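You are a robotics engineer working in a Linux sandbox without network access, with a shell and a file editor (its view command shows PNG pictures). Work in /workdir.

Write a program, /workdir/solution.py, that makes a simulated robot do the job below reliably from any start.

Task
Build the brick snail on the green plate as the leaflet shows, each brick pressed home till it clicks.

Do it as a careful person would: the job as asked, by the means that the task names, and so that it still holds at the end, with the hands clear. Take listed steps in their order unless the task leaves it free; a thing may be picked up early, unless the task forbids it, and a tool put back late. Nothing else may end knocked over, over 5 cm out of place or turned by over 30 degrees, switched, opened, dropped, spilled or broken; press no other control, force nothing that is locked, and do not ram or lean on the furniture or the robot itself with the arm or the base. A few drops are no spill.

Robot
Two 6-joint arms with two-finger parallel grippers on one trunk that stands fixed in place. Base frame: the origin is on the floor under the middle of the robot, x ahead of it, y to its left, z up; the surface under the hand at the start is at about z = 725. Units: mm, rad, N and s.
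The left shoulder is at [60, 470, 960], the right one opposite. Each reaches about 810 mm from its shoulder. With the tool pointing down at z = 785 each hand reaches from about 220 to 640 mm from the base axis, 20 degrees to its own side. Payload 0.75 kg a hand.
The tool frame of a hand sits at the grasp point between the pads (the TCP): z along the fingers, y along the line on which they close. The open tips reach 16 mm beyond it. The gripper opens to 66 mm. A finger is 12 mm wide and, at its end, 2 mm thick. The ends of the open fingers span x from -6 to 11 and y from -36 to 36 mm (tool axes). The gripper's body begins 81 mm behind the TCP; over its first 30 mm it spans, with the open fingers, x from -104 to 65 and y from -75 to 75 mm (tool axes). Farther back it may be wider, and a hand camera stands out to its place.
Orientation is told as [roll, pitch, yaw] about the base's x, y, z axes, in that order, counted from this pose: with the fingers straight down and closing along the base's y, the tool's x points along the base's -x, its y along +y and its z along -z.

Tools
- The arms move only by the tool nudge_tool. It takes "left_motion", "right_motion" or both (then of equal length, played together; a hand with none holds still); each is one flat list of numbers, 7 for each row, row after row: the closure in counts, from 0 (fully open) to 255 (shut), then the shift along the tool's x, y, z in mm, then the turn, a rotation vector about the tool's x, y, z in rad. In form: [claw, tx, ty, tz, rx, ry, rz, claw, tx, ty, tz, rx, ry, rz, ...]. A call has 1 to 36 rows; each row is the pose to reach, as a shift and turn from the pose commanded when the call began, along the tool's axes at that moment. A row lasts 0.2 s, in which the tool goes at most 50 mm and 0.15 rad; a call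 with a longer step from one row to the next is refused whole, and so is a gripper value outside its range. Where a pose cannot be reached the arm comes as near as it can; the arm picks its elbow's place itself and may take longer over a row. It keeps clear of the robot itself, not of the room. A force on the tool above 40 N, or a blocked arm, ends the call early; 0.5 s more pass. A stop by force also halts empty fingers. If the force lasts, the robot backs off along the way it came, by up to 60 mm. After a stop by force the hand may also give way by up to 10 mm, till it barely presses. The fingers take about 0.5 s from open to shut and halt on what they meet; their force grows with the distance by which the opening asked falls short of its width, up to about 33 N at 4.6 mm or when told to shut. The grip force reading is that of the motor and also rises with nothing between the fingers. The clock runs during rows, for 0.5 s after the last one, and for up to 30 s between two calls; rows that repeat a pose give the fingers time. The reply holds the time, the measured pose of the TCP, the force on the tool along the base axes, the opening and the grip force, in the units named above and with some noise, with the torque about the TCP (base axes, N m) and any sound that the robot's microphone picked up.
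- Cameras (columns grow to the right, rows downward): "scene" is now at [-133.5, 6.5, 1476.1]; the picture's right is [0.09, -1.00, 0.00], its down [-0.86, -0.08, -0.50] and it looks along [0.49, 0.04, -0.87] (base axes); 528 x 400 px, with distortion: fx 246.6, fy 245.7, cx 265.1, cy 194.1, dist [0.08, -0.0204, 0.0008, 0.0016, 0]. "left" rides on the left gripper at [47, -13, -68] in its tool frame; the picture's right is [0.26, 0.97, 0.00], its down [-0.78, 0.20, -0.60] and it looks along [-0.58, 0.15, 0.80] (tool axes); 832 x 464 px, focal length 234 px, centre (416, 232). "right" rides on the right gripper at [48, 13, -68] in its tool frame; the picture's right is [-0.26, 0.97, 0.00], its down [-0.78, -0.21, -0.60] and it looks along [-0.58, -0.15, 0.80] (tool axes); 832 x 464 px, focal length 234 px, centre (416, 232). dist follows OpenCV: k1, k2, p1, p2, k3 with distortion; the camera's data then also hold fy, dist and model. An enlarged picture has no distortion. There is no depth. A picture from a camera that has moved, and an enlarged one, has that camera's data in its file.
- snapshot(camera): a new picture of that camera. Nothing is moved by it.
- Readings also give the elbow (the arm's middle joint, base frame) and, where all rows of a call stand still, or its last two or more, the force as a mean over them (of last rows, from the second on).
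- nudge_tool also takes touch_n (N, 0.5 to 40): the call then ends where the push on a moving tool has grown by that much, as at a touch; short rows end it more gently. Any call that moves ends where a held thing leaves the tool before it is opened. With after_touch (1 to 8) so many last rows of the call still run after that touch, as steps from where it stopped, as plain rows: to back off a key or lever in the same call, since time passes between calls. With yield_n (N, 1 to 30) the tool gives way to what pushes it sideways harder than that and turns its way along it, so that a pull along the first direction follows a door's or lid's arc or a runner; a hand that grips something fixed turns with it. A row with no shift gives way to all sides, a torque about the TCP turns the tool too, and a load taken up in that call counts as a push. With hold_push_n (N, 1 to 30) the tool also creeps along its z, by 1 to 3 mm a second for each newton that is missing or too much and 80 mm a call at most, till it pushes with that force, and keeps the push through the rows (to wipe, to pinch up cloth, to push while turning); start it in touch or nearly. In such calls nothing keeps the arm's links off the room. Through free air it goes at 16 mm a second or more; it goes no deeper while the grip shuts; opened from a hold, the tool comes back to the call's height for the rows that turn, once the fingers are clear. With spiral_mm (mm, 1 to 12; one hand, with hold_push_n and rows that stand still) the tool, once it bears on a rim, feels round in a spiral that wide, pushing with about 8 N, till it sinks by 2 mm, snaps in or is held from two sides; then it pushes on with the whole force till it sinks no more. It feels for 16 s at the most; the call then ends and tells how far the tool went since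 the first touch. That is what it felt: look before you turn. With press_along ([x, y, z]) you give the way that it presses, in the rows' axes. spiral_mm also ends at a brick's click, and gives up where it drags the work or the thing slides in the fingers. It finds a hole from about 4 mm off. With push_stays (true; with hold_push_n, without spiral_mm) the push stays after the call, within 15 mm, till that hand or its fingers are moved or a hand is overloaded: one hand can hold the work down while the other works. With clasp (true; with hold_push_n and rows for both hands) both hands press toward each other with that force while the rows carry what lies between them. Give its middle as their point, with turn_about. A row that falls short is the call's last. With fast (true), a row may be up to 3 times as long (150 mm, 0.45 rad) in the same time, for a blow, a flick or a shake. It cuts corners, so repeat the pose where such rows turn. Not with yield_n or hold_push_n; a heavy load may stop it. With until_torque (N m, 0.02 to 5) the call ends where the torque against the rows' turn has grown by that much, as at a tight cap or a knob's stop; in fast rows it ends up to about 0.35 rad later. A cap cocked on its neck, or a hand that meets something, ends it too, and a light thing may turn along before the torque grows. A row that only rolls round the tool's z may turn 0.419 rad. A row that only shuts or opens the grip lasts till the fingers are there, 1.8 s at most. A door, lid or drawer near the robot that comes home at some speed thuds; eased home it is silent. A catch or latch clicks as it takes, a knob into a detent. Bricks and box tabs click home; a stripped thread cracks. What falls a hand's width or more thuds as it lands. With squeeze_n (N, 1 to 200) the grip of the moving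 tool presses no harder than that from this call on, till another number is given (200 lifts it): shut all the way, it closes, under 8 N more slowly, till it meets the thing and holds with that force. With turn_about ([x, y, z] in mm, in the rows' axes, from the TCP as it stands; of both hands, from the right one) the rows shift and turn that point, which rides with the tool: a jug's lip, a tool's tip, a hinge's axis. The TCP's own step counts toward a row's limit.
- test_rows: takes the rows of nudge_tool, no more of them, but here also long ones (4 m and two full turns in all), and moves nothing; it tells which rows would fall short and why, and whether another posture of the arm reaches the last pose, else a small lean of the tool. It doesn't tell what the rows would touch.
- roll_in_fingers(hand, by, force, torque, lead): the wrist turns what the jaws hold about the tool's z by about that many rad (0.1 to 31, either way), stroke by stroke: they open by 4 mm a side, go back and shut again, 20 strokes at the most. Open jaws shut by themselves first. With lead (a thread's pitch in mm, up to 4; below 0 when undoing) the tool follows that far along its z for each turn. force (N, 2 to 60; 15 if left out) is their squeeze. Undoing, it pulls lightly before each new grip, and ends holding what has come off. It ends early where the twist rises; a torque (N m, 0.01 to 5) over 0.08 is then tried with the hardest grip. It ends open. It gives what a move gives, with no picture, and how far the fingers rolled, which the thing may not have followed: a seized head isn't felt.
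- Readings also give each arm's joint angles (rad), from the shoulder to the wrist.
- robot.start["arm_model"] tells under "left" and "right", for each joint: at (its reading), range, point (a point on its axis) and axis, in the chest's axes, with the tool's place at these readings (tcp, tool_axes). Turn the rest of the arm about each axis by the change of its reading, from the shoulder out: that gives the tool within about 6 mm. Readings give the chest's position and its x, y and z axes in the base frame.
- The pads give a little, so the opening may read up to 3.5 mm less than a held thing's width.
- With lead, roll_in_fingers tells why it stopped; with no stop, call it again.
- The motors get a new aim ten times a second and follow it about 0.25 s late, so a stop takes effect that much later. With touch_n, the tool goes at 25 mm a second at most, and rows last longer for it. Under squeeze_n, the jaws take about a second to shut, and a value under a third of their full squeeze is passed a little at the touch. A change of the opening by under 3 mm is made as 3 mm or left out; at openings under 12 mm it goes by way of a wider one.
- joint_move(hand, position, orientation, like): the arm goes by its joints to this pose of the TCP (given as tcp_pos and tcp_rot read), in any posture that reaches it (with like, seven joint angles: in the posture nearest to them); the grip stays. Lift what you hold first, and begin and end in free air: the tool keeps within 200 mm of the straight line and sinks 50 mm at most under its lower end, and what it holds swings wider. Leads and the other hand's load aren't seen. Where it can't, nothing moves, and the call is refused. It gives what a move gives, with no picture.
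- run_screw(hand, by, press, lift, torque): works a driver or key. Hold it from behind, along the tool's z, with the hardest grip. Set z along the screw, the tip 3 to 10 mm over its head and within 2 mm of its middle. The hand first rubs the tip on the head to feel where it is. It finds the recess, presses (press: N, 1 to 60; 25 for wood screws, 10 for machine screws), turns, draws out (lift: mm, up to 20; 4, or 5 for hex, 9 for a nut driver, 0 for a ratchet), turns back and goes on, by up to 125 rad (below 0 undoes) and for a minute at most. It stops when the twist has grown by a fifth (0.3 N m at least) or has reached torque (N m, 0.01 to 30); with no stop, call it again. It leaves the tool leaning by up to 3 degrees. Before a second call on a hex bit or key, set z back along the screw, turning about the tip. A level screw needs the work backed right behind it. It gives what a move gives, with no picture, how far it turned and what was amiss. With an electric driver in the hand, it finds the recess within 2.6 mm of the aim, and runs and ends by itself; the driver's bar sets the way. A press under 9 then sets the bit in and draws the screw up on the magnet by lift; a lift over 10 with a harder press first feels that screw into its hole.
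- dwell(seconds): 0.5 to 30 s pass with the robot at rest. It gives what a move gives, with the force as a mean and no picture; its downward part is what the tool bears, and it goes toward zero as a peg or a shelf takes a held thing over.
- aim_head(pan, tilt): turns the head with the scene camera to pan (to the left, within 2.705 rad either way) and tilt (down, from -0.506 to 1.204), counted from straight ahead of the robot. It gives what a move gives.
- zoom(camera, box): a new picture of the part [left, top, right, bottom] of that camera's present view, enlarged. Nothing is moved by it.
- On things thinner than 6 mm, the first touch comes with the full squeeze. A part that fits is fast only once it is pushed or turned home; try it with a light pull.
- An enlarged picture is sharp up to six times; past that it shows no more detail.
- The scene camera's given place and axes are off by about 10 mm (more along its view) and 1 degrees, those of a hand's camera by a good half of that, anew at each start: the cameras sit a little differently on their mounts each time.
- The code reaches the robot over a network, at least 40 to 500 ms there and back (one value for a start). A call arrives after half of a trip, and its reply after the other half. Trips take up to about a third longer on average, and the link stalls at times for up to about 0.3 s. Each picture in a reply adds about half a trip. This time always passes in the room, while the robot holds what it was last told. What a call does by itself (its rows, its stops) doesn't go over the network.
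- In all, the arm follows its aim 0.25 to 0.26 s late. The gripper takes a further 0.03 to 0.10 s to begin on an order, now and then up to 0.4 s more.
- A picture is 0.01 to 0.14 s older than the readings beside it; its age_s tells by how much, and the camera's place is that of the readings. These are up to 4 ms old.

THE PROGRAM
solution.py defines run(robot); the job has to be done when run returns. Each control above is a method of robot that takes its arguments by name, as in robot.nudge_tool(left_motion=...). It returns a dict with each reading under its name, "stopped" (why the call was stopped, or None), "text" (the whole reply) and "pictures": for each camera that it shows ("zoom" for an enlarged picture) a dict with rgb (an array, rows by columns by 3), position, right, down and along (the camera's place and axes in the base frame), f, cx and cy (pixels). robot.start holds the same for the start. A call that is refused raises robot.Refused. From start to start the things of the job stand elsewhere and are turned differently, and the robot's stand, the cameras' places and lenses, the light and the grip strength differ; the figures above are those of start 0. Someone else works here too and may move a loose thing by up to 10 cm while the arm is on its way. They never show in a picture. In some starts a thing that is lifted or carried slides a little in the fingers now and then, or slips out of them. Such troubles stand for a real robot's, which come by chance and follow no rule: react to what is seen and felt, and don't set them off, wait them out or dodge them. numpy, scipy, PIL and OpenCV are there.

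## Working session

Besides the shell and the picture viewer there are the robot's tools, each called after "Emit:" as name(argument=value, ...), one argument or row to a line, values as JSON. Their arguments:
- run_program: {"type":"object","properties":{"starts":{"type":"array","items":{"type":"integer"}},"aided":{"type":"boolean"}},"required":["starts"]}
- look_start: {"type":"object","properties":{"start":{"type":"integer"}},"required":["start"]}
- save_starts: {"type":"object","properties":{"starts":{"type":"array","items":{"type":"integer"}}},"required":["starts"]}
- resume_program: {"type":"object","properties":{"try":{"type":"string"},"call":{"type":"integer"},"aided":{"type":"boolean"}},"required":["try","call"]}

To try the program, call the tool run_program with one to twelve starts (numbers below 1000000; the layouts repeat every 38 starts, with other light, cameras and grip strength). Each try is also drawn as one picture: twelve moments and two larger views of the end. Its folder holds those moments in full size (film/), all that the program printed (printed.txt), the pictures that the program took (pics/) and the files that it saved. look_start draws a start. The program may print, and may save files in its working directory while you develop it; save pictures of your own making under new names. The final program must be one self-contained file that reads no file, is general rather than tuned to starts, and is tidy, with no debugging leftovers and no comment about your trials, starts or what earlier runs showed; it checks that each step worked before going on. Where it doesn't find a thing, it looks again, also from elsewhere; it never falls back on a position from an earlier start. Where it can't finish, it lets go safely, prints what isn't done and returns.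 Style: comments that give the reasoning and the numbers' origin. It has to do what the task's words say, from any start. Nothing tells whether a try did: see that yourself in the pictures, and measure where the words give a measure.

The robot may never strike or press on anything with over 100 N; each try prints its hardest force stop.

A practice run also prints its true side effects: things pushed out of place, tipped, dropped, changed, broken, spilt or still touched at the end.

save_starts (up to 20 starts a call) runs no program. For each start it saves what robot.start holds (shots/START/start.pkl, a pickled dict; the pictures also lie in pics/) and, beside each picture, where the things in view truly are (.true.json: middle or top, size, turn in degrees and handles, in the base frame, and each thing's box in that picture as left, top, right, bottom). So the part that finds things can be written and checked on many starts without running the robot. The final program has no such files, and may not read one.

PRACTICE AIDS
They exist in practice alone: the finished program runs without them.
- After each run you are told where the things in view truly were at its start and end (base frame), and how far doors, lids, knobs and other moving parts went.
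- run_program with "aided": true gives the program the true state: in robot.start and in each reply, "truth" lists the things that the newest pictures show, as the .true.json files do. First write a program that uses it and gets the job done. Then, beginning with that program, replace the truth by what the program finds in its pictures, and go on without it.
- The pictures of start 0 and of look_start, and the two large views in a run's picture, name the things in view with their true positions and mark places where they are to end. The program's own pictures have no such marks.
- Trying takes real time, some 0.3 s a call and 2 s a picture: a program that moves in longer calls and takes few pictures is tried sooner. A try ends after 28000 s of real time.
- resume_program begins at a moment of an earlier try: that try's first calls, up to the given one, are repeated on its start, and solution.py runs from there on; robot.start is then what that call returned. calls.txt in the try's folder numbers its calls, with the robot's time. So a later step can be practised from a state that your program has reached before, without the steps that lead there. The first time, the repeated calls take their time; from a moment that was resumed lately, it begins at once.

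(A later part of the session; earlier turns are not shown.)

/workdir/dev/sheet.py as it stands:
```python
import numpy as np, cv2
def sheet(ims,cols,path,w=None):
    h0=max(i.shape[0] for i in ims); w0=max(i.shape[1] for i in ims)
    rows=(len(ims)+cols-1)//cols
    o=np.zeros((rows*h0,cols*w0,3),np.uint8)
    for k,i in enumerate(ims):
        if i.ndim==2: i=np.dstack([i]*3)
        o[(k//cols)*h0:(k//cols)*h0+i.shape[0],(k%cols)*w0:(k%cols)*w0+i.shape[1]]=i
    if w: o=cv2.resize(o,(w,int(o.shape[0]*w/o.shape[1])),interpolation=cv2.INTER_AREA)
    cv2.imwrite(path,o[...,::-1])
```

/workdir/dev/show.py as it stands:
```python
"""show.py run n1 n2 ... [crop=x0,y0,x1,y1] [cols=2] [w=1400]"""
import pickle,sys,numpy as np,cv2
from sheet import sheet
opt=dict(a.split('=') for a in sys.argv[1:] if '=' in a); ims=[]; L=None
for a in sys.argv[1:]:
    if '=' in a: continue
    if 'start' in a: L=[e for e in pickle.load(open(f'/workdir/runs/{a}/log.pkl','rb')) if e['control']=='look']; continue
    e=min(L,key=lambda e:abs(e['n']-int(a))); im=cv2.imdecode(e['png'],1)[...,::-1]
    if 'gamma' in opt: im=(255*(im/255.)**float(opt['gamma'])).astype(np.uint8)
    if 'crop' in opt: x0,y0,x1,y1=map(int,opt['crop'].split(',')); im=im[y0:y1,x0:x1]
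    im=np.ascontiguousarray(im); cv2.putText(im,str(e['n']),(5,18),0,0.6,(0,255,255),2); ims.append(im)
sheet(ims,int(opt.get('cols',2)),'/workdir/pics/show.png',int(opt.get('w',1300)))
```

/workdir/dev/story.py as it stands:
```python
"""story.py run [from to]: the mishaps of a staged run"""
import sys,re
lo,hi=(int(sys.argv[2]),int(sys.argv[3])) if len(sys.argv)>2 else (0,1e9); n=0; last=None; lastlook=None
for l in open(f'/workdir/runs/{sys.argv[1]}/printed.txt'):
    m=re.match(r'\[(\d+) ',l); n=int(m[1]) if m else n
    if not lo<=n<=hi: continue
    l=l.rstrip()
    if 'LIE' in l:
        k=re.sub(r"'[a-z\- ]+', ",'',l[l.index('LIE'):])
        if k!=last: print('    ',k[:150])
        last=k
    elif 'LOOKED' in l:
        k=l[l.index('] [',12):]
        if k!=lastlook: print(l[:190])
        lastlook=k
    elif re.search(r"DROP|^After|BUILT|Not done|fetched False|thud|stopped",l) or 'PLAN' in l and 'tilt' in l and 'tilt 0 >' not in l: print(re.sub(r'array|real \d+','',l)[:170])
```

```bash
cd /workdir && ls runs | tail -20; python3 dev/story.py 019_start2 | head -70; echo ------; python3 dev/story.py 019_start14 | tail -50
```

```text
017_start2
017_start4
017_start6
017_start8
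018_start38
018_start41
018_start45
018_start47
018_start49
018_start50
018_start51
018_start52
019_start0
019_start10
019_start12
019_start14
019_start2
019_start4
019_start6
019_start8
[37 70s] DROP land long [491.  68. 787.] row 4 of 5
After 0 bricks: the brick has left the fingers
     LIE [([326, -139, 742], 0), ([478, 71, 747], 1), ([384, 264, 742], 0), ([326, -219, 742], 0)]
[128 190s] BUILT 1 home 1
[193 287s] BUILT 2 home 2
[204 304s] DROP carry long [417.  69. 817.] row 10 of 12
After 2 bricks: the brick has left the fingers
     LIE [([398, 147, 737], 0), ([388, -121, 733], 0)]
[305 438s] BUILT 3 home 3
[319 463s] DROP carry slope [385.  75. 836.] row 10 of 11
After 3 bricks: the brick has left the fingers
     LIE [([386, -188, 742], 0), ([328, 166, 737], 0)]
[364 537s] BUILT 4 home 4
[405 606s] DROP carry slope [350.  18. 835.] row 9 of 21
After 4 bricks: the brick has left the fingers
     LIE [([253, 16, 731], 140), ([483, 73, 782], 0)]
[432 663s] LOOKED [254.  14. 728.] [('slo', 247, 12, 739, 0.79, 'tilt 137'), ('slo', 352, -562, 727, 0.34, 'tilt 0')]
[432 663s]   fetched False 65.8 0.78
[436 663s] PLAN slope orange left cost 44.6 at [247.  12. 739.] lean [-30.  27.] yaw -133 spot (([449., 324., 743.]), 'tilt 137 > 57', ([ 28., -28.])) 
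[463 720s] LOOKED [449. 324. 730.] [('slo', 454, 323, 729, 0.85, 'tilt 0'), ('slo', 352, -562, 727, 0.34, 'tilt 0')]
     LIE [([454, 319, 742], 0), ([483, 73, 782], 0)]
[535 813s] BUILT 5 home 5
[576 883s] DROP land tile [463.  57. 838.] row 3 of 4
After 5 bricks: the brick has left the fingers
     LIE [([470, 74, 762], 0), ([338, 60, 728], 180)]
After 5 bricks: the brick doesn't find its studs
     LIE [([468, 76, 762], 0), ([324, 131, 733], 179)]
After 5 bricks: the brick doesn't find its studs
     LIE [([466, 73, 762], 0), ([318, 56, 731], 179)]
After 5 bricks: the brick doesn't find its studs
[1399 1878s] TEXT ['stopped in row 1 (left hand): the force on the tool passed its limit at 48 N (the readings are from after the stop); the commanded pose is now the mea
After 5 bricks: stopped in row 1 (left hand): the force on the tool passed its limit at 48 N (the readings are from after the stop); the commanded pose is now the measure
Not done: red tile, yellow square, yellow square, black round, black round
------
[78 97s] BUILT 1 home 1
[115 149s] DROP carry long [360.  58. 816.] row 9 of 13
After 1 bricks: the brick has left the fingers
     LIE [([331, 53, 747], 0), ([383, 2, 743], 0), ([383, 214, 742], 0), ([335, -268, 742], 0)]
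[174 222s] BUILT 2 home 2
[215 263s] BUILT 3 home 3
[291 341s] BUILT 4 home 4
[304 360s] DROP carry slope [453. 153. 856.] row 7 of 12
After 4 bricks: the brick has left the fingers
     LIE [([382, 0, 782], 0), ([444, 104, 741], 90)]
[327 405s] LOOKED [455. 107. 730.] [('slo', 453, 122, 742, 0.72, 'tilt 90'), ('slo', 446, -615, 728, 0.22, 'tilt 0')]
[328 405s] PLAN slope orange left cost 27.7 at [453. 122. 742.] lean [20.  0.] yaw 90 spot (([370., 285., 738.]), 'tilt 90 > 30', ([ 0., 40.])) 
[353 453s] LOOKED [370. 285. 730.] [('slo', 367, 282, 729, 0.82, 'tilt 0'), ('slo', 446, -615, 728, 0.22, 'tilt 0')]
     LIE [([382, 0, 782], 0), ([362, 278, 742], 0)]
[425 523s] BUILT 5 home 5
[465 579s] DROP land tile [363.  12. 838.] row 3 of 4
After 5 bricks: the brick has left the fingers
     LIE [([380, 14, 762], 0), ([338, 192, 733], 0)]
After 5 bricks: the brick doesn't find its studs
     LIE [([384, 11, 762], 0), ([283, -9, 728], 0)]
[795 903s] BUILT 6 home 6
[808 923s] DROP carry square [380. 201. 843.] row 2 of 15
After 6 bricks: the brick has left the fingers
     LIE [([374, 56, 743], 0), ([386, -7, 743], 0), ([402, 209, 742], 0), ([335, -268, 742], 0)]
[889 1016s] BUILT 7 home 7
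[927 1066s] DROP carry square [341.  38. 861.] row 8 of 14
After 7 bricks: the brick has left the fingers
     LIE [([373, 57, 743], 0), ([385, -5, 743], 0), ([370, 73, 762], 1), ([281, -14, 768], 0)]
[951 1108s] LOOKED [276. -37. 728.] [('sqy', 273, -33, 729, 0.75, 'tilt 0')]
[951 1108s]   fetched False 65.8 0.64
[962 1127s] LOOKED [273. -33. 729.] [('sqy', 273, -33, 730, 0.74, 'tilt 0')]
[962 1127s]   fetched False 65.8 0.63
[973 1145s] LOOKED [273. -33. 730.] [('sqy', 273, -33, 729, 0.74, 'tilt 0')]
[973 1145s]   fetched False 65.8 0.63
After 7 bricks: the brick doesn't find its studs
     LIE [([378, 50, 743], 0), ([390, -13, 743], 0), ([375, 66, 762], 0), ([266, 74, 737], 179)]
After 7 bricks: the brick doesn't find its studs
     LIE [([384, 41, 743], 0), ([396, -22, 743], 0), ([381, 57, 762], 0), ([283, -8, 737], 179)]
After 7 bricks: the hand doesn't get to the brick
After 7 bricks: the brick doesn't find its studs
Not done: yellow square, black round, black round
```

```bash
cd /workdir && awk '/DROP land tile/{f=1} f' runs/019_start2/printed.txt | grep -v "sight\|push\|slant" | head -30 | cut -c1-220; echo; awk '/DROP land tile/{f=1} f' runs/019_start14/printed.txt | head -70 | cut -c1-200
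```

```text
[576 883s] DROP land tile [463.  57. 838.] row 3 of 4
After 5 bricks: the brick has left the fingers
[577 888s] TRUTH at trouble [('left', array([467.,  69., 841.]), 0.0), ('right', array([ 297., -470., 1004.]), 45.8)]
[590 904s] SURVEY [456.7  75.  725.    0.    0.  177.1] [('sqy', 388, 266, 727, 0.82), ('sqy', 334, -223, 727, 0.77), ('loy', 294, 291, 728, 0.17), ('loy', 292, 228, 728, 0.14), ('loy', 726, 246, 728, 0.16), ('tir', 340,
[590 904s] LIE [('red two-by-four br', [470, 74, 762], 0), ('red two-by-two bui', [338, 60, 728], 180)]
[590 904s] RESUME Step(kind='tile', colour='red', x=-16, y=0, layer=3, turn=0)
[590 904s] PLAN tile red left cost 9.3 at [340.  59. 728.] lean [-11.   5.] yaw 66 spot None real 1369
[592 918s]   spy 0.86 [ 6.9  1.8 -2.6  0.   0.  -0.9]
[595 922s]   spy 0.77 [ 0.8  0.6 -1.4  0.   0.   0.1]
[602 931s]   feel 0.92 tile [-1.   0.2  0.4  0.1  0.  -0.1]
[602 931s]   fetched True 30.7 0.92 [-1.   0.2  0.4  0.1  0.  -0.1]
[620 958s]   LANDED False
[624 963s]   CAUGHT False
[640 980s]   LANDED True
[649 992s]   CAUGHT False
[663 1007s]   LANDED False
[667 1012s]   CAUGHT False
[683 1030s]   LANDED False
[686 1033s]   CAUGHT False
[702 1050s]   LANDED False
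[707 1057s]   CAUGHT False
[718 1069s]   LANDED False
[722 1074s]   CAUGHT False
[740 1093s]   LANDED True
[749 1105s]   CAUGHT False
[763 1120s]   LANDED True
[773 1133s]   CAUGHT False
[788 1149s]   LANDED False
[791 1152s]   CAUGHT False
[809 1172s]   LANDED True

[465 579s] DROP land tile [363.  12. 838.] row 3 of 4
After 5 bricks: the brick has left the fingers
[466 584s] TRUTH at trouble [('left', array([373.,  22., 839.]), 0.0), ('right', array([ 296., -470., 1002.]), 45.8)]
[479 599s] SURVEY [385.2  28.2 725.    0.    0.  100.6] [('sqy', 390, 214, 726, 0.79), ('sqy', 350, -273, 726, 0.76), ('tir', 344, 190, 727, 0.77), ('tir', 461, -617, 727, 0.32), ('slo', 574, -615, 72
[479 599s] LIE [('red two-by-four br', [380, 14, 762], 0), ('red two-by-two bui', [338, 192, 733], 0)]
[479 599s] RESUME Step(kind='tile', colour='red', x=-16, y=0, layer=3, turn=0)
[479 599s] PLAN tile red left cost 8.8 at [344. 190. 727.] lean [ 0. -0.] yaw 71 spot None real 909
[481 610s]   spy 0.78 [12.8  5.7  1.   0.   0.  -2.5]
[484 613s]   spy 0.94 [-0.7 -0.   1.9  0.   0.  -0. ]
[492 622s]   feel 0.94 tile [ 0.6  0.1  0.8  0.  -0.1  0. ]
[492 622s]   fetched True 30.7 0.94 [ 0.6  0.1  0.8  0.  -0.1  0. ]
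[494 624s]   sight 0.72 0.97 REL [-34.78  -1.11  44.4    0.35   0.11   0.25] F -0.1 plate [385.7  40.3 724.7  -0.1  -0.5 100.6] H [-0.7  0.1 16.4]
[494 624s]   slant [0.12 0.43]
[497 630s]   sight 0.81 0.71 REL [ 3.84  5.07 24.15 -0.21 -0.07  0.04] F 0.0 plate [384.6  40.2 724.9   0.   -0.6 100.6] H [-0.7  0.1 16.4]
[499 631s]   sight 0.82 0.69 REL [ 0.62  3.58 14.23 -0.22 -0.04  0.04] F 1.1 plate [384.9  40.4 725.    0.   -0.6 100.6] H [-0.7  0.1 16.4]
[501 633s]   sight 0.75 0.71 REL [ 0.44  1.81 10.25 -0.2  -0.06  0.09] F 1.1 plate [384.8  40.4 724.8  -0.   -0.5 100.6] H [-0.7  0.1 16.3]
[503 634s]   sight 0.75 0.73 REL [-0.04  1.53  7.64 -0.19 -0.13  0.07] F 1.5 plate [384.9  40.4 725.2  -0.1  -0.5 100.6] H [-0.7  0.1 16.3]
[505 636s]   sight 0.72 0.72 REL [-0.82  0.45  6.34 -0.27  0.09  0.06] F 1.7 plate [384.9  40.3 724.9  -0.1  -0.5 100.6] H [-0.6  0.1 16.3]
[507 637s]   sight 0.70 0.72 REL [-0.52 -0.75  4.91 -0.28  0.08  0.07] F 1.5 plate [385.   40.3 725.   -0.1  -0.5 100.6] H [-0.6  0.1 16.3]
[507 637s]   LANDED False
[508 637s]   sight 0.69 0.72 REL [-0.52 -0.76  4.95 -0.29  0.08  0.07] F 1.5 plate [385.   40.3 724.9  -0.1  -0.5 100.6] H [-0.6  0.1 16.3]
[510 640s]   sight 0.82 0.75 REL [-2.71 -1.71 15.65 -0.46  0.63  0.02] F -2.3 plate [385.   40.2 725.   -0.1  -0.5 100.6] H [-0.7  0.1 16.3]
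[510 640s]   CAUGHT False
[510 640s]   slant [-0.32  0.32]
[513 642s]   sight 0.79 0.76 REL [-6.15  2.88 26.35 -0.27  0.1   0.45] F 2.8 plate [385.1  40.2 725.1  -0.1  -0.4 100.6] H [-0.7  0.1 16.3]
[515 644s]   sight 0.84 0.74 REL [-3.59  3.29 14.66 -0.26  0.13  0.51] F 3.0 plate [385.1  40.3 725.3  -0.2  -0.4 100.6] H [-0.7  0.1 16.3]
[517 646s]   sight 0.71 0.73 REL [-1.7   0.96  9.32 -0.22  0.18  0.57] F 2.6 plate [384.8  40.3 725.   -0.1  -0.5 100.6] H [-0.6  0.1 16.3]
[519 647s]   sight 0.77 0.72 REL [-0.14  0.43  6.41 -0.2   0.13  0.59] F 2.3 plate [384.9  40.4 725.   -0.1  -0.5 100.6] H [-0.7  0.1 16.3]
[521 649s]   sight 0.79 0.72 REL [ 0.11  0.52  5.61 -0.15  0.08  0.6 ] F 2.6 plate [384.9  40.2 725.1  -0.1  -0.5 100.6] H [-0.7  0.1 16.3]
[523 650s]   sight 0.66 0.72 REL [-0.16  0.38  4.98 -0.17  0.14  0.59] F 2.4 plate [384.6  40.2 724.8  -0.   -0.5 100.6] H [-0.6  0.1 16.3]
[525 653s]      push 8 [-0.73  0.04  4.15 -0.41  0.38  0.05] 15.0 30.7
[526 653s]   sight 0.79 0.72 REL [-0.61  0.39  3.81 -0.28  0.29  0.05] F 15.0 plate [385.1  40.4 724.9  -0.1  -0.5 100.6] H [-0.7  0.1 16.3]
[526 653s]   LANDED True
[527 654s]      push 20 [-0.79  0.52  3.95 -0.33  0.33  0.28] 17.3 30.9
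[528 655s]      push 26 [-0.49  0.47  3.65 -0.33  0.33  0.28] 20.7 30.7
[529 656s]      push 31 [ 0.44  0.36 -0.95 -0.27  0.1   0.28] 25.9 30.9
[530 658s]      push 10 [ 0.42  0.46 -0.85 -0.27  0.22  0.28] 15.1 30.9
[531 659s]      push 5 [ 0.56  0.6  -0.74 -0.11 -0.19  0.22] 2.2 30.9
[533 659s]   feel 0.82 tile [-0.8 -0.1  5.1  0.1 -0.1 -0.1]
[533 659s]   sight 0.82 0.71 REL [-0.65  0.09  4.09  0.05 -0.29  0.15] F 2.2 plate [384.9  40.4 724.9  -0.1  -0.5 100.6] H [ 0.2  0.1 11.3]
[535 661s]   sight 0.83 0.69 REL [-0.15 -0.16 12.93  0.16 -0.24  0.12] F -3.5 plate [384.8  40.8 724.9   0.   -0.5 100.6] H [ 0.1  0.1 11.3]
[535 661s]   CAUGHT False
[535 661s]   slant [ 0.43 -0.12]
[538 664s]   sight 0.83 0.76 REL [10.73 -5.69 22.24  0.11 -0.53  0.31] F -0.1 plate [384.7  41.  724.9  -0.2  -0.3 100.6] H [ 0.1  0.1 11.3]
[540 666s]   sight 0.85 0.74 REL [ 4.38 -1.13 14.32  0.17 -0.33  0.35] F 1.4 plate [384.8  40.8 725.    0.   -0.5 100.6] H [ 0.1  0.1 11.3]
[542 668s]   sight 0.84 0.67 REL [ 2.15  0.19 10.75  0.2  -0.08  0.35] F 0.5 plate [384.8  40.7 725.    0.2  -0.7 100.6] H [ 0.1  0.1 11.3]
[544 669s]   sight 0.83 0.69 REL [ 0.6  -0.64  6.91  0.12 -0.46  0.38] F 2.0 plate [384.8  40.9 725.1  -0.1  -0.5 100.6] H [ 0.1  0.1 11.3]
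[546 670s]   sight 0.80 0.73 REL [-0.32 -0.14  7.01  0.04 -0.22  0.41] F 3.4 plate [385.   41.  724.9  -0.1  -0.6 100.6] H [ 0.1  0.1 11.3]
[548 673s]      push 9 [-1.91 -0.29  4.27 -0.23  0.25  0.39] 14.1 30.7
[549 673s]   sight 0.82 0.70 REL [-0.61  0.38  4.36 -0.17  0.15  0.32] F 14.1 plate [385.9  39.7 724.9  -0.1  -0.5 100.7] H [ 0.2  0.1 11.3]
[549 673s]   LANDED True
[550 675s]      push 20 [-0.66  0.3   4.32 -0.35  0.16  0.28] 18.8 30.7
[551 676s]      push 26 [-0.66  0.3   4.22 -0.35  0.16  0.28] 23.3 30.7
[552 677s]      push 31 [-0.57  0.18  4.22 -0.35  0.16  0.28] 27.3 30.7
[553 678s]      push 11 [-0.7   0.36  4.32 -0.12 -0.13  0.28] 15.4 30.7
[554 679s]      push 5 [-0.66  0.45  4.52 -0.13 -0.24  0.28] 7.3 30.7
[555 680s]      push 3 [-1.33  0.24  4.62 -0.24 -0.07  0.28] 0.9 30.7
[556 680s]   sight 0.81 0.72 REL [-0.52  0.36  4.47 -0.13  0.05  0.26] F 0.9 plate [386.4  39.  725.   -0.1  -0.5 100.6] H [ 0.2  0.1 11.3]
[558 682s]   sight 0.82 0.72 REL [-0.68  0.7  11.75  0.01 -0.05  0.26] F -3.5 plate [386.4  38.9 725.   -0.   -0.5 100.7] H [ 0.1  0.1 11.3]
[558 682s]   CAUGHT False
[558 682s]   slant [-0.   -0.45]
[561 685s]   sight 0.85 0.65 REL [  1.94 -13.22  24.53   0.03   0.16   0.28] F 2.9 plate [386.4  39.4 724.7   0.1  -0.7 100.7] H [ 0.1  0.  11.3]
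[563 687s]   sight 0.83 0.68 REL [ 0.83 -3.66 13.38  0.01  0.12  0.28] F 2.7 plate [386.5  38.9 724.8   0.2  -0.7 100.7] H [ 0.1  0.1 11.3]
[565 689s]   sight 0.82 0.74 REL [-1.1  -2.46 11.3  -0.04  0.01  0.24] F 3.4 plate [386.5  39.  724.8  -0.1  -0.5 100.7] H [ 0.1  0.1 11.3]
[567 690s]   sight 0.79 0.71 REL [-0.39 -1.52  6.91 -0.03 -0.05  0.25] F 3.0 plate [386.5  39.  725.1  -0.1  -0.5 100.7] H [ 0.1  0.1 11.3]
[569 692s]   sight 0.81 0.68 REL [ 0.48 -0.75  4.86  0.01 -0.12  0.23] F 6.8 plate [386.5  39.  725.   -0.1  -0.5 100.7] H [ 0.1  0.1 11.3]
[571 693s]   sight 0.82 0.68 REL [ 0.46 -0.75  4.88  0.01 -0.11  0.23] F 7.9 plate [386.5  38.9 725.   -0.1  -0.5 100.7] H [ 0.1  0.1 11.3]
[573 694s]   sight 0.81 0.68 REL [ 0.45 -0.72  4.86 -0.02 -0.1   0.26] F 8.3 plate [386.6  38.8 725.   -0.1  -0.5 100.7] H [ 0.1  0.1 11.3]
[573 694s]   LANDED False
[574 694s]   sight 0.82 0.69 REL [ 0.53 -0.73  4.9  -0.01 -0.05  0.26] F 8.3 plate [386.6  38.8 724.9  -0.1  -0.5 100.7] H [ 0.1  0.1 11.3]
```

```bash
cd /workdir && awk '/\[574 694s\]/{f=1} f' runs/019_start14/printed.txt | head -215 | grep -v "slant" | grep -B1 -A12 "LANDED True\|After" | cut -c1-170 | head -120
```

```text
[617 730s]   sight 0.76 0.70 REL [ 0.1   0.4   4.38 -0.03  0.29 -0.09] F 15.1 plate [387.5  38.2 724.8  -0.1  -0.5 100.7] H [ 0.1  0.  11.3]
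[617 730s]   LANDED True
[618 732s]      push 20 [ 0.02  0.31  4.47 -0.11  0.36 -0.14] 15.0 30.7
[619 733s]      push 26 [ 0.08  0.17  4.27 -0.22  0.48 -0.03] 23.1 30.7
[620 734s]      push 31 [ 0.18  0.18  4.37 -0.11  0.48 -0.14] 26.4 30.7
[621 735s]      push 10 [ 0.16  0.16  4.27 -0.22  0.54 -0.14] 19.4 30.7
[622 736s]      push 7 [ 0.24  0.38  4.67 -0.05  0.36 -0.14] 3.1 30.7
[623 736s]   sight 0.76 0.69 REL [ 0.14  0.41  4.54  0.08  0.28 -0.18] F 3.1 plate [387.3  38.4 724.9  -0.1  -0.5 100.7] H [ 0.1  0.1 11.3]
[626 740s]   sight 0.81 0.69 REL [ 1.57  0.51 18.24 -0.02  0.62 -0.23] F -3.4 plate [387.4  38.1 724.8   0.3  -0.7 100.7] H [ 0.1  0.1 11.3]
[626 740s]   CAUGHT False
[629 743s]   sight 0.84 0.76 REL [ 7.97 -5.25 22.14 -0.16 -1.01 -0.2 ] F 0.5 plate [387.4  38.4 724.8  -0.3  -0.3 100.7] H [ 0.1  0.1 11.3]
[632 745s]   sight 0.83 0.75 REL [ 9.87 -4.97 22.35  0.12 -0.14  0.19] F 1.4 plate [387.2  38.4 724.8  -0.3  -0.3 100.7] H [ 0.1  0.1 11.3]
[634 747s]   sight 0.86 0.73 REL [ 3.68 -2.33 14.86  0.08  0.22  0.21] F 1.3 plate [387.6  38.3 724.9  -0.   -0.5 100.7] H [ 0.1  0.1 11.3]
[636 749s]   sight 0.84 0.68 REL [ 1.94 -1.23  9.8   0.11  0.45  0.23] F 1.0 plate [387.7  38.3 724.8   0.3  -0.8 100.7] H [ 0.1  0.1 11.3]
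--
[680 784s]   sight 0.79 0.69 REL [ 0.41  0.48  4.51  0.1  -0.28  0.19] F 10.1 plate [388.3  37.6 724.8  -0.1  -0.4 100.6] H [ 0.1  0.  11.3]
[680 784s]   LANDED True
[681 785s]      push 20 [ 0.26  0.48  4.56  0.05 -0.34  0.18] 19.7 30.7
[682 786s]      push 26 [ 0.25  0.38  4.46  0.05 -0.34  0.29] 23.8 30.7
[683 787s]      push 31 [ 0.21  0.16  4.36 -0.06 -0.34  0.29] 30.5 30.7
[684 788s]      push 12 [ 0.14  0.38  4.46 -0.06 -0.34  0.29] 18.7 30.7
[685 790s]      push 6 [-0.33 -0.44  4.85  0.06 -0.17  0.18] 0.7 30.7
[686 790s]   sight 0.79 0.70 REL [ 0.07  0.14  4.71  0.12 -0.08  0.09] F 0.7 plate [389.4  37.  725.1  -0.1  -0.5 100.7] H [ 0.1  0.1 11.3]
[688 791s]   sight 0.78 0.69 REL [ 3.11  1.04 11.6   0.34 -0.32  0.08] F -3.8 plate [389.4  36.8 725.    0.3  -0.7 100.7] H [ 0.1  0.  11.3]
[688 791s]   CAUGHT False
[691 794s]   sight 0.85 0.76 REL [-5.56 -6.7  21.36 -0.06 -0.94 -0.37] F -1.8 plate [389.4  37.2 724.9  -0.1  -0.3 100.7] H [ 0.2  0.1 11.3]
[694 797s]   sight 0.85 0.74 REL [-4.91 -6.84 22.74  0.04 -0.17  0.23] F -1.1 plate [389.5  36.9 724.9   0.   -0.2 100.7] H [ 0.1  0.1 11.3]
[696 799s]   sight 0.83 0.76 REL [-3.56 -3.97 15.64  0.25 -0.08 -0.01] F -2.7 plate [389.2  37.  725.   -0.1  -0.4 100.7] H [ 0.2  0.1 11.3]
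[698 800s]   sight 0.74 0.74 REL [-1.71 -2.43  9.43  0.29 -0.11 -0.07] F -2.9 plate [389.3  37.1 725.2  -0.1  -0.5 100.7] H [ 0.2  0.1 11.3]
--
[740 834s]   CAUGHT False
After 5 bricks: the brick doesn't find its studs
[740 834s] TRUTH at trouble [('left', array([392.,  19., 817.]), 30.7), ('right', array([ 300., -471., 1001.]), 65.8)]
[742 837s]   feel 0.90 tile [ 0.2  0.1 -0.2 -0.  -0.1  0. ]
[755 852s] SURVEY [389.7  25.  725.    0.    0.  100.7] [('sqy', 390, 214, 726, 0.79), ('sqy', 350, -273, 727, 0.74), ('tir', 290, -11, 727, 0.83), ('tir', 460, -616, 728
[755 852s] LIE [('red two-by-four br', [384, 11, 762], 0), ('red two-by-two bui', [283, -9, 728], 0)]
[755 852s] RESUME Step(kind='tile', colour='red', x=-16, y=0, layer=3, turn=0)
[756 852s] PLAN tile red right cost 6.5 at [290. -11. 727.] lean [ 0. -0.] yaw 12 spot None real 1417
[758 865s]   spy 0.77 [ 2.9 -1.5 -2.   0.   0.  -1.2]
[761 868s]   spy 0.91 [ 0.1  0.2 -0.5  0.   0.  -0.2]
[771 878s]   feel 0.91 tile [-0.  -0.1  0.3 -0.  -0.1  0. ]
[771 878s]   fetched True 30.7 0.91 [-0.  -0.1  0.3 -0.  -0.1  0. ]
[774 882s]   feel 0.88 tile [-0.1  0.2 -1.5  0.1  0.  -0.1]
[774 882s]   sight 0.88 0.93 REL [-27.48  -0.92  40.15   0.65   0.48  -0.33] F 0.0 plate [387.6  24.8 724.6  -0.2   0.  100.6] H [ 0.1  0.1 18.3]
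--
[788 895s]   sight 0.73 0.65 REL [-0.29  0.08  4.56  0.48  0.76 -0.15] F -2.7 plate [387.7  25.  725.    0.1  -0.2 100.6] H [ 0.4  0.1 18.3]
[788 895s]   LANDED True
[789 896s] TEXT ['heard: click']
[789 896s]      push 20 [-0.6   0.78 -1.    0.68  1.04 -0.08] 15.9 31.2
[790 898s]      push 5 [-1.23  1.34 -0.9   0.8   1.09 -0.08] 10.5 30.7
[791 899s]      push 3 [-0.88  1.14  1.    0.74  1.21 -0.09] -1.0 30.7
[795 903s]   inspect 0.88 0.66 0.8479783424760825
[795 903s] BUILT 6 home 6
[796 909s] PLAN square yellow left cost 5.1 at [390. 214. 726.] lean [  1. -12.] yaw 6 spot None real 1492
[798 912s]   spy 0.85 [ 2.   7.7  3.2  0.   0.  -1.4]
[801 915s]   spy 0.86 [-0.4  0.   1.1  0.   0.  -0. ]
[808 923s]   feel 0.86 square [-1.2 -0.1  0.3 -0.1  0.1 -0.2]
[808 923s]   fetched True 30.4 0.86 [-1.2 -0.1  0.3 -0.1  0.1 -0.2]
[808 923s] DROP carry square [380. 201. 843.] row 2 of 15
After 6 bricks: the brick has left the fingers
[809 928s] TRUTH at trouble [('left', array([377.,  88., 844.]), 0.0), ('right', array([ 298., -470., 1004.]), 65.8)]
[818 936s] SURVEY [386.8  23.4 725.    0.    0.  101.2] [('sqy', 407, 208, 727, 0.82), ('sqy', 349, -273, 726, 0.75), ('tir', 442, -615, 728, 0.37), ('slo', 411, -615, 72
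[818 936s] LIE [('yellow two-by-four', [374, 56, 743], 0), ('yellow two-by-four', [386, -7, 743], 0), ('yellow two-by-two ', [402, 209, 742], 0), ('yellow two-by-two ', [
[818 936s] RESUME Step(kind='square', colour='yellow', x=48, y=0, layer=1, turn=0)
[818 936s] PLAN square yellow left cost 5.5 at [407. 208. 727.] lean [ 1. 12.] yaw -7 spot None real 1534
[820 950s]   spy 0.75 [ 2.   7.3  1.5  0.   0.  -0.9]
[823 953s]   spy 0.82 [-0.3  0.5  1.3  0.   0.   0.2]
[829 960s]   feel 0.82 square [-0.1 -0.2  1.1  0.  -0.  -0.2]
[829 960s]   fetched True 30.4 0.82 [-0.1 -0.2  1.1  0.  -0.  -0.2]
[831 964s]   sight 0.78 0.89 REL [-0.53 -0.49 68.18 -0.8  -0.48  0.61] F 0.4 plate [387.4  27.1 724.2   0.4   0.4 100.6] H [-1.9  0.2 24.7]
[834 969s]   sight 0.81 0.77 REL [  1.53 -12.33  24.12  -0.3   -0.82   0.45] F 1.1 plate [387.7  27.5 724.7   0.    0.6 100.6] H [-1.9  0.2 24.7]
[837 971s]   sight 0.79 0.78 REL [  2.21 -11.15  23.25  -0.14  -0.1    0.41] F -2.3 plate [387.6  27.3 724.6  -0.    0.5 100.6] H [-1.9  0.2 24.7]
--
[881 1008s]      push 8 [ 0.36 -0.55  1.98  0.27 -0.47  0.02] 9.6 30.4
[881 1008s]   LANDED True
[882 1009s] TEXT ['heard: click']
[882 1009s]      push 20 [ 0.72 -0.32 -0.22  0.27 -0.47  0.02] 15.4 30.4
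[883 1010s]      push 5 [ 0.73 -0.22 -0.22  0.27 -0.47  0.02] 6.4 30.4
[884 1011s]      push 3 [ 1.03 -0.26 -0.21  0.27 -0.7   0.03] 9.4 30.4
[885 1012s]      push 3 [ 1.37 -0.32 -0.1   0.27 -0.82  0.03] -0.3 30.4
[889 1016s]   inspect 0.85 0.75 0.46281190956290175
[889 1016s] BUILT 7 home 7
[890 1021s] PLAN square yellow right cost 7.0 at [ 349. -273.  726.] lean [ 0. -0.] yaw 3 spot (array([290., -15., 725.]), 'tilt 0 > 0', array([ 0., -0.])) real 1685
[892 1023s]   spy 0.62 [-7.   0.5  2.7  0.   0.  -1.3]
[895 1026s]   spy 0.82 [0.1 0.3 0.4 0.  0.  0.1]
[902 1034s]   feel 0.83 square [ 1.3 -0.1  0.3 -0.1  0.3  0. ]
[902 1034s]   fetched True 30.4 0.83 [ 1.3 -0.1  0.3 -0.1  0.3  0. ]
--
[927 1066s] DROP carry square [341.  38. 861.] row 8 of 14
After 7 bricks: the brick has left the fingers
[928 1070s] TRUTH at trouble [('left', array([380.,  78., 846.]), 0.0), ('right', array([ 296., -471., 1001.]), 45.5)]
[941 1084s] SURVEY [385.8  24.6 725.    0.    0.  101.4] [('sqy', 276, -37, 728, 0.68), ('tir', 446, -615, 728, 0.36), ('slo', 445, -614, 728, 0.23), ('rob', 383, 376, 72
[941 1084s] LIE [('yellow two-by-four', [373, 57, 743], 0), ('yellow two-by-four', [385, -5, 743], 0), ('yellow two-by-two ', [370, 73, 762], 1), ('yellow two-by-two ', [
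[941 1084s] RESUME Step(kind='square', colour='yellow', x=48, y=0, layer=2, turn=0)
[942 1084s] PLAN square yellow left cost 5.6 at [276. -37. 728.] lean [-5. 11.] yaw 25 spot None real 1791
[944 1098s]   spy 0.52 [ 7.2  5.5 -0.5  0.   0.   0.8]
```

```bash
cd /workdir/dev && python3 show.py 019_start14 484 492 526 533 549 556 cols=2 w=1600
```

```text
(no output)
```

View /workdir/pics/show.png

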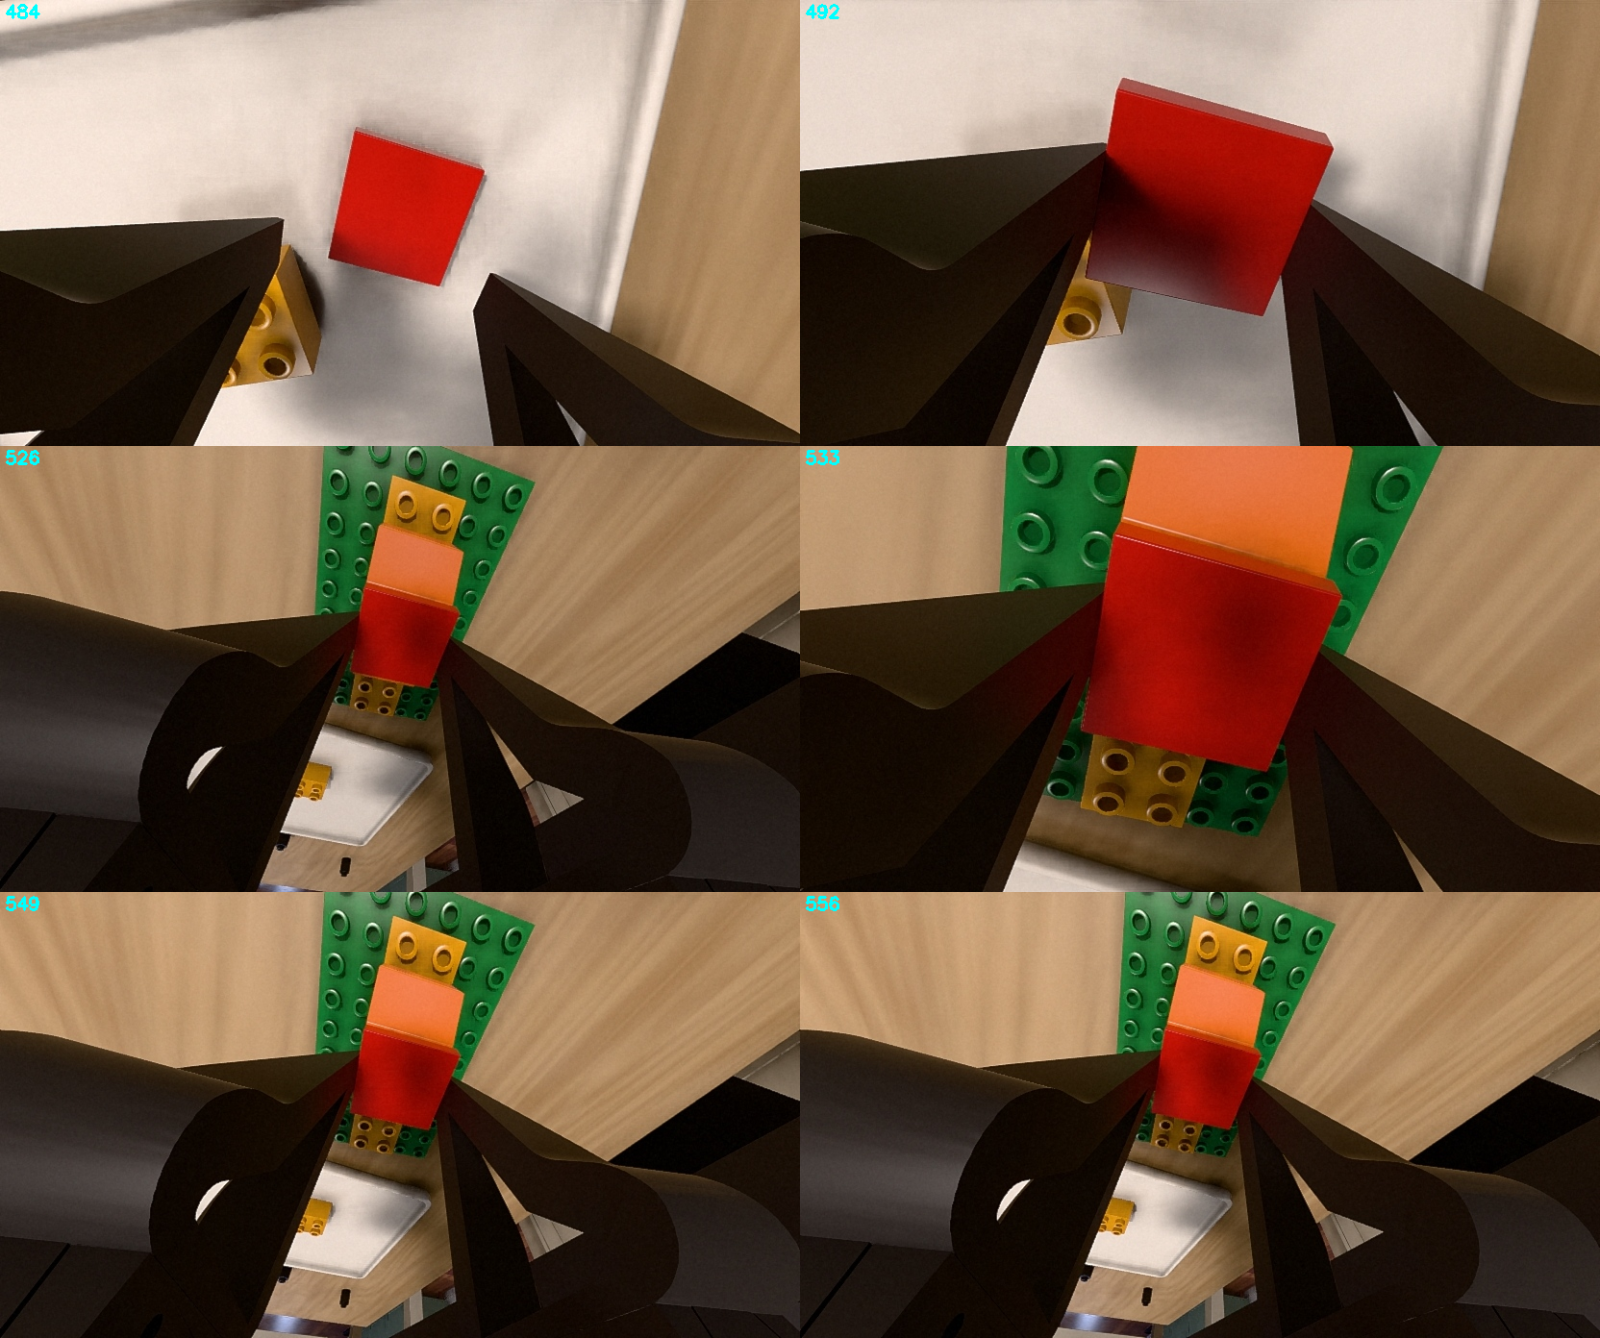

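```bash
cd /workdir && awk '/\[944 1098s\]/{f=1} f' runs/019_start14/printed.txt | grep "spy\|feel\|fetched\|LOOKED" | head -24 | cut -c1-150; cd dev; python3 show.py 019_start2 592 595 602 019_start14 944 947 951 984 987 994 cols=3 w=1800
```

```text
[944 1098s]   spy 0.52 [ 7.2  5.5 -0.5  0.   0.   0.8]
[947 1100s]   spy 0.56 [-0.2  0.3  0.9  0.   0.  -0.4]
[951 1108s] LOOKED [276. -37. 728.] [('sqy', 273, -33, 729, 0.75, 'tilt 0')]
[951 1108s]   fetched False 65.8 0.64 
[955 1116s]   spy 0.52 [ 8.1  0.5 -1.7  0.   0.  -0.3]
[958 1119s]   spy 0.56 [0.  0.6 0.7 0.  0.  0.1]
[962 1127s] LOOKED [273. -33. 729.] [('sqy', 273, -33, 730, 0.74, 'tilt 0')]
[962 1127s]   fetched False 65.8 0.63 
[966 1135s]   spy 0.52 [ 7.6 -0.  -1.   0.   0.   0. ]
[969 1138s]   spy 0.56 [ 0.   0.8 -0.2  0.   0.  -0.3]
[973 1145s] LOOKED [273. -33. 730.] [('sqy', 273, -33, 729, 0.74, 'tilt 0')]
[973 1145s]   fetched False 65.8 0.63 
[977 1153s]   spy 0.53 [ 8.   0.2 -1.5  0.   0.  -0.2]
[980 1156s]   spy 0.57 [-0.3  0.6  0.4  0.   0.   0.2]
[990 1166s]   feel 0.57 square [-1.3 -0.1  0.6 -0.1 -0.2 -0.1]
[990 1166s]   fetched True 30.7 0.57 [-1.3 -0.1  0.6 -0.1 -0.2 -0.1]
[1000 1180s]   feel 0.57 square [ 0.1 -0.   0.2 -0.1 -0.2  0. ]
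[1016 1192s]   feel 0.58 square [ 0.1 -0.  -0.2 -0.1 -0.4 -0. ]
[1019 1195s]   feel 0.54 square [ 0.3  0.2  0.6  0.2 -0.5 -0.2]
[1022 1198s]   feel 0.58 square [-0.2 -0.2 -0.5 -0.1  0.2  0.2]
[1056 1226s]   feel 0.56 square [ 0.1 -0.1  0.2 -0.1 -0.4  0.1]
[1059 1229s]   feel 0.56 square [ 0.1  0.3  0.6  0.2 -0.2  0. ]
[1062 1232s]   feel 0.53 square [ 0.1  0.2 -0.   0.2 -0.2 -0.1]
[1065 1235s]   feel 0.55 square [-0.1 -0.3 -0.5 -0.1  0.   0. ]
```

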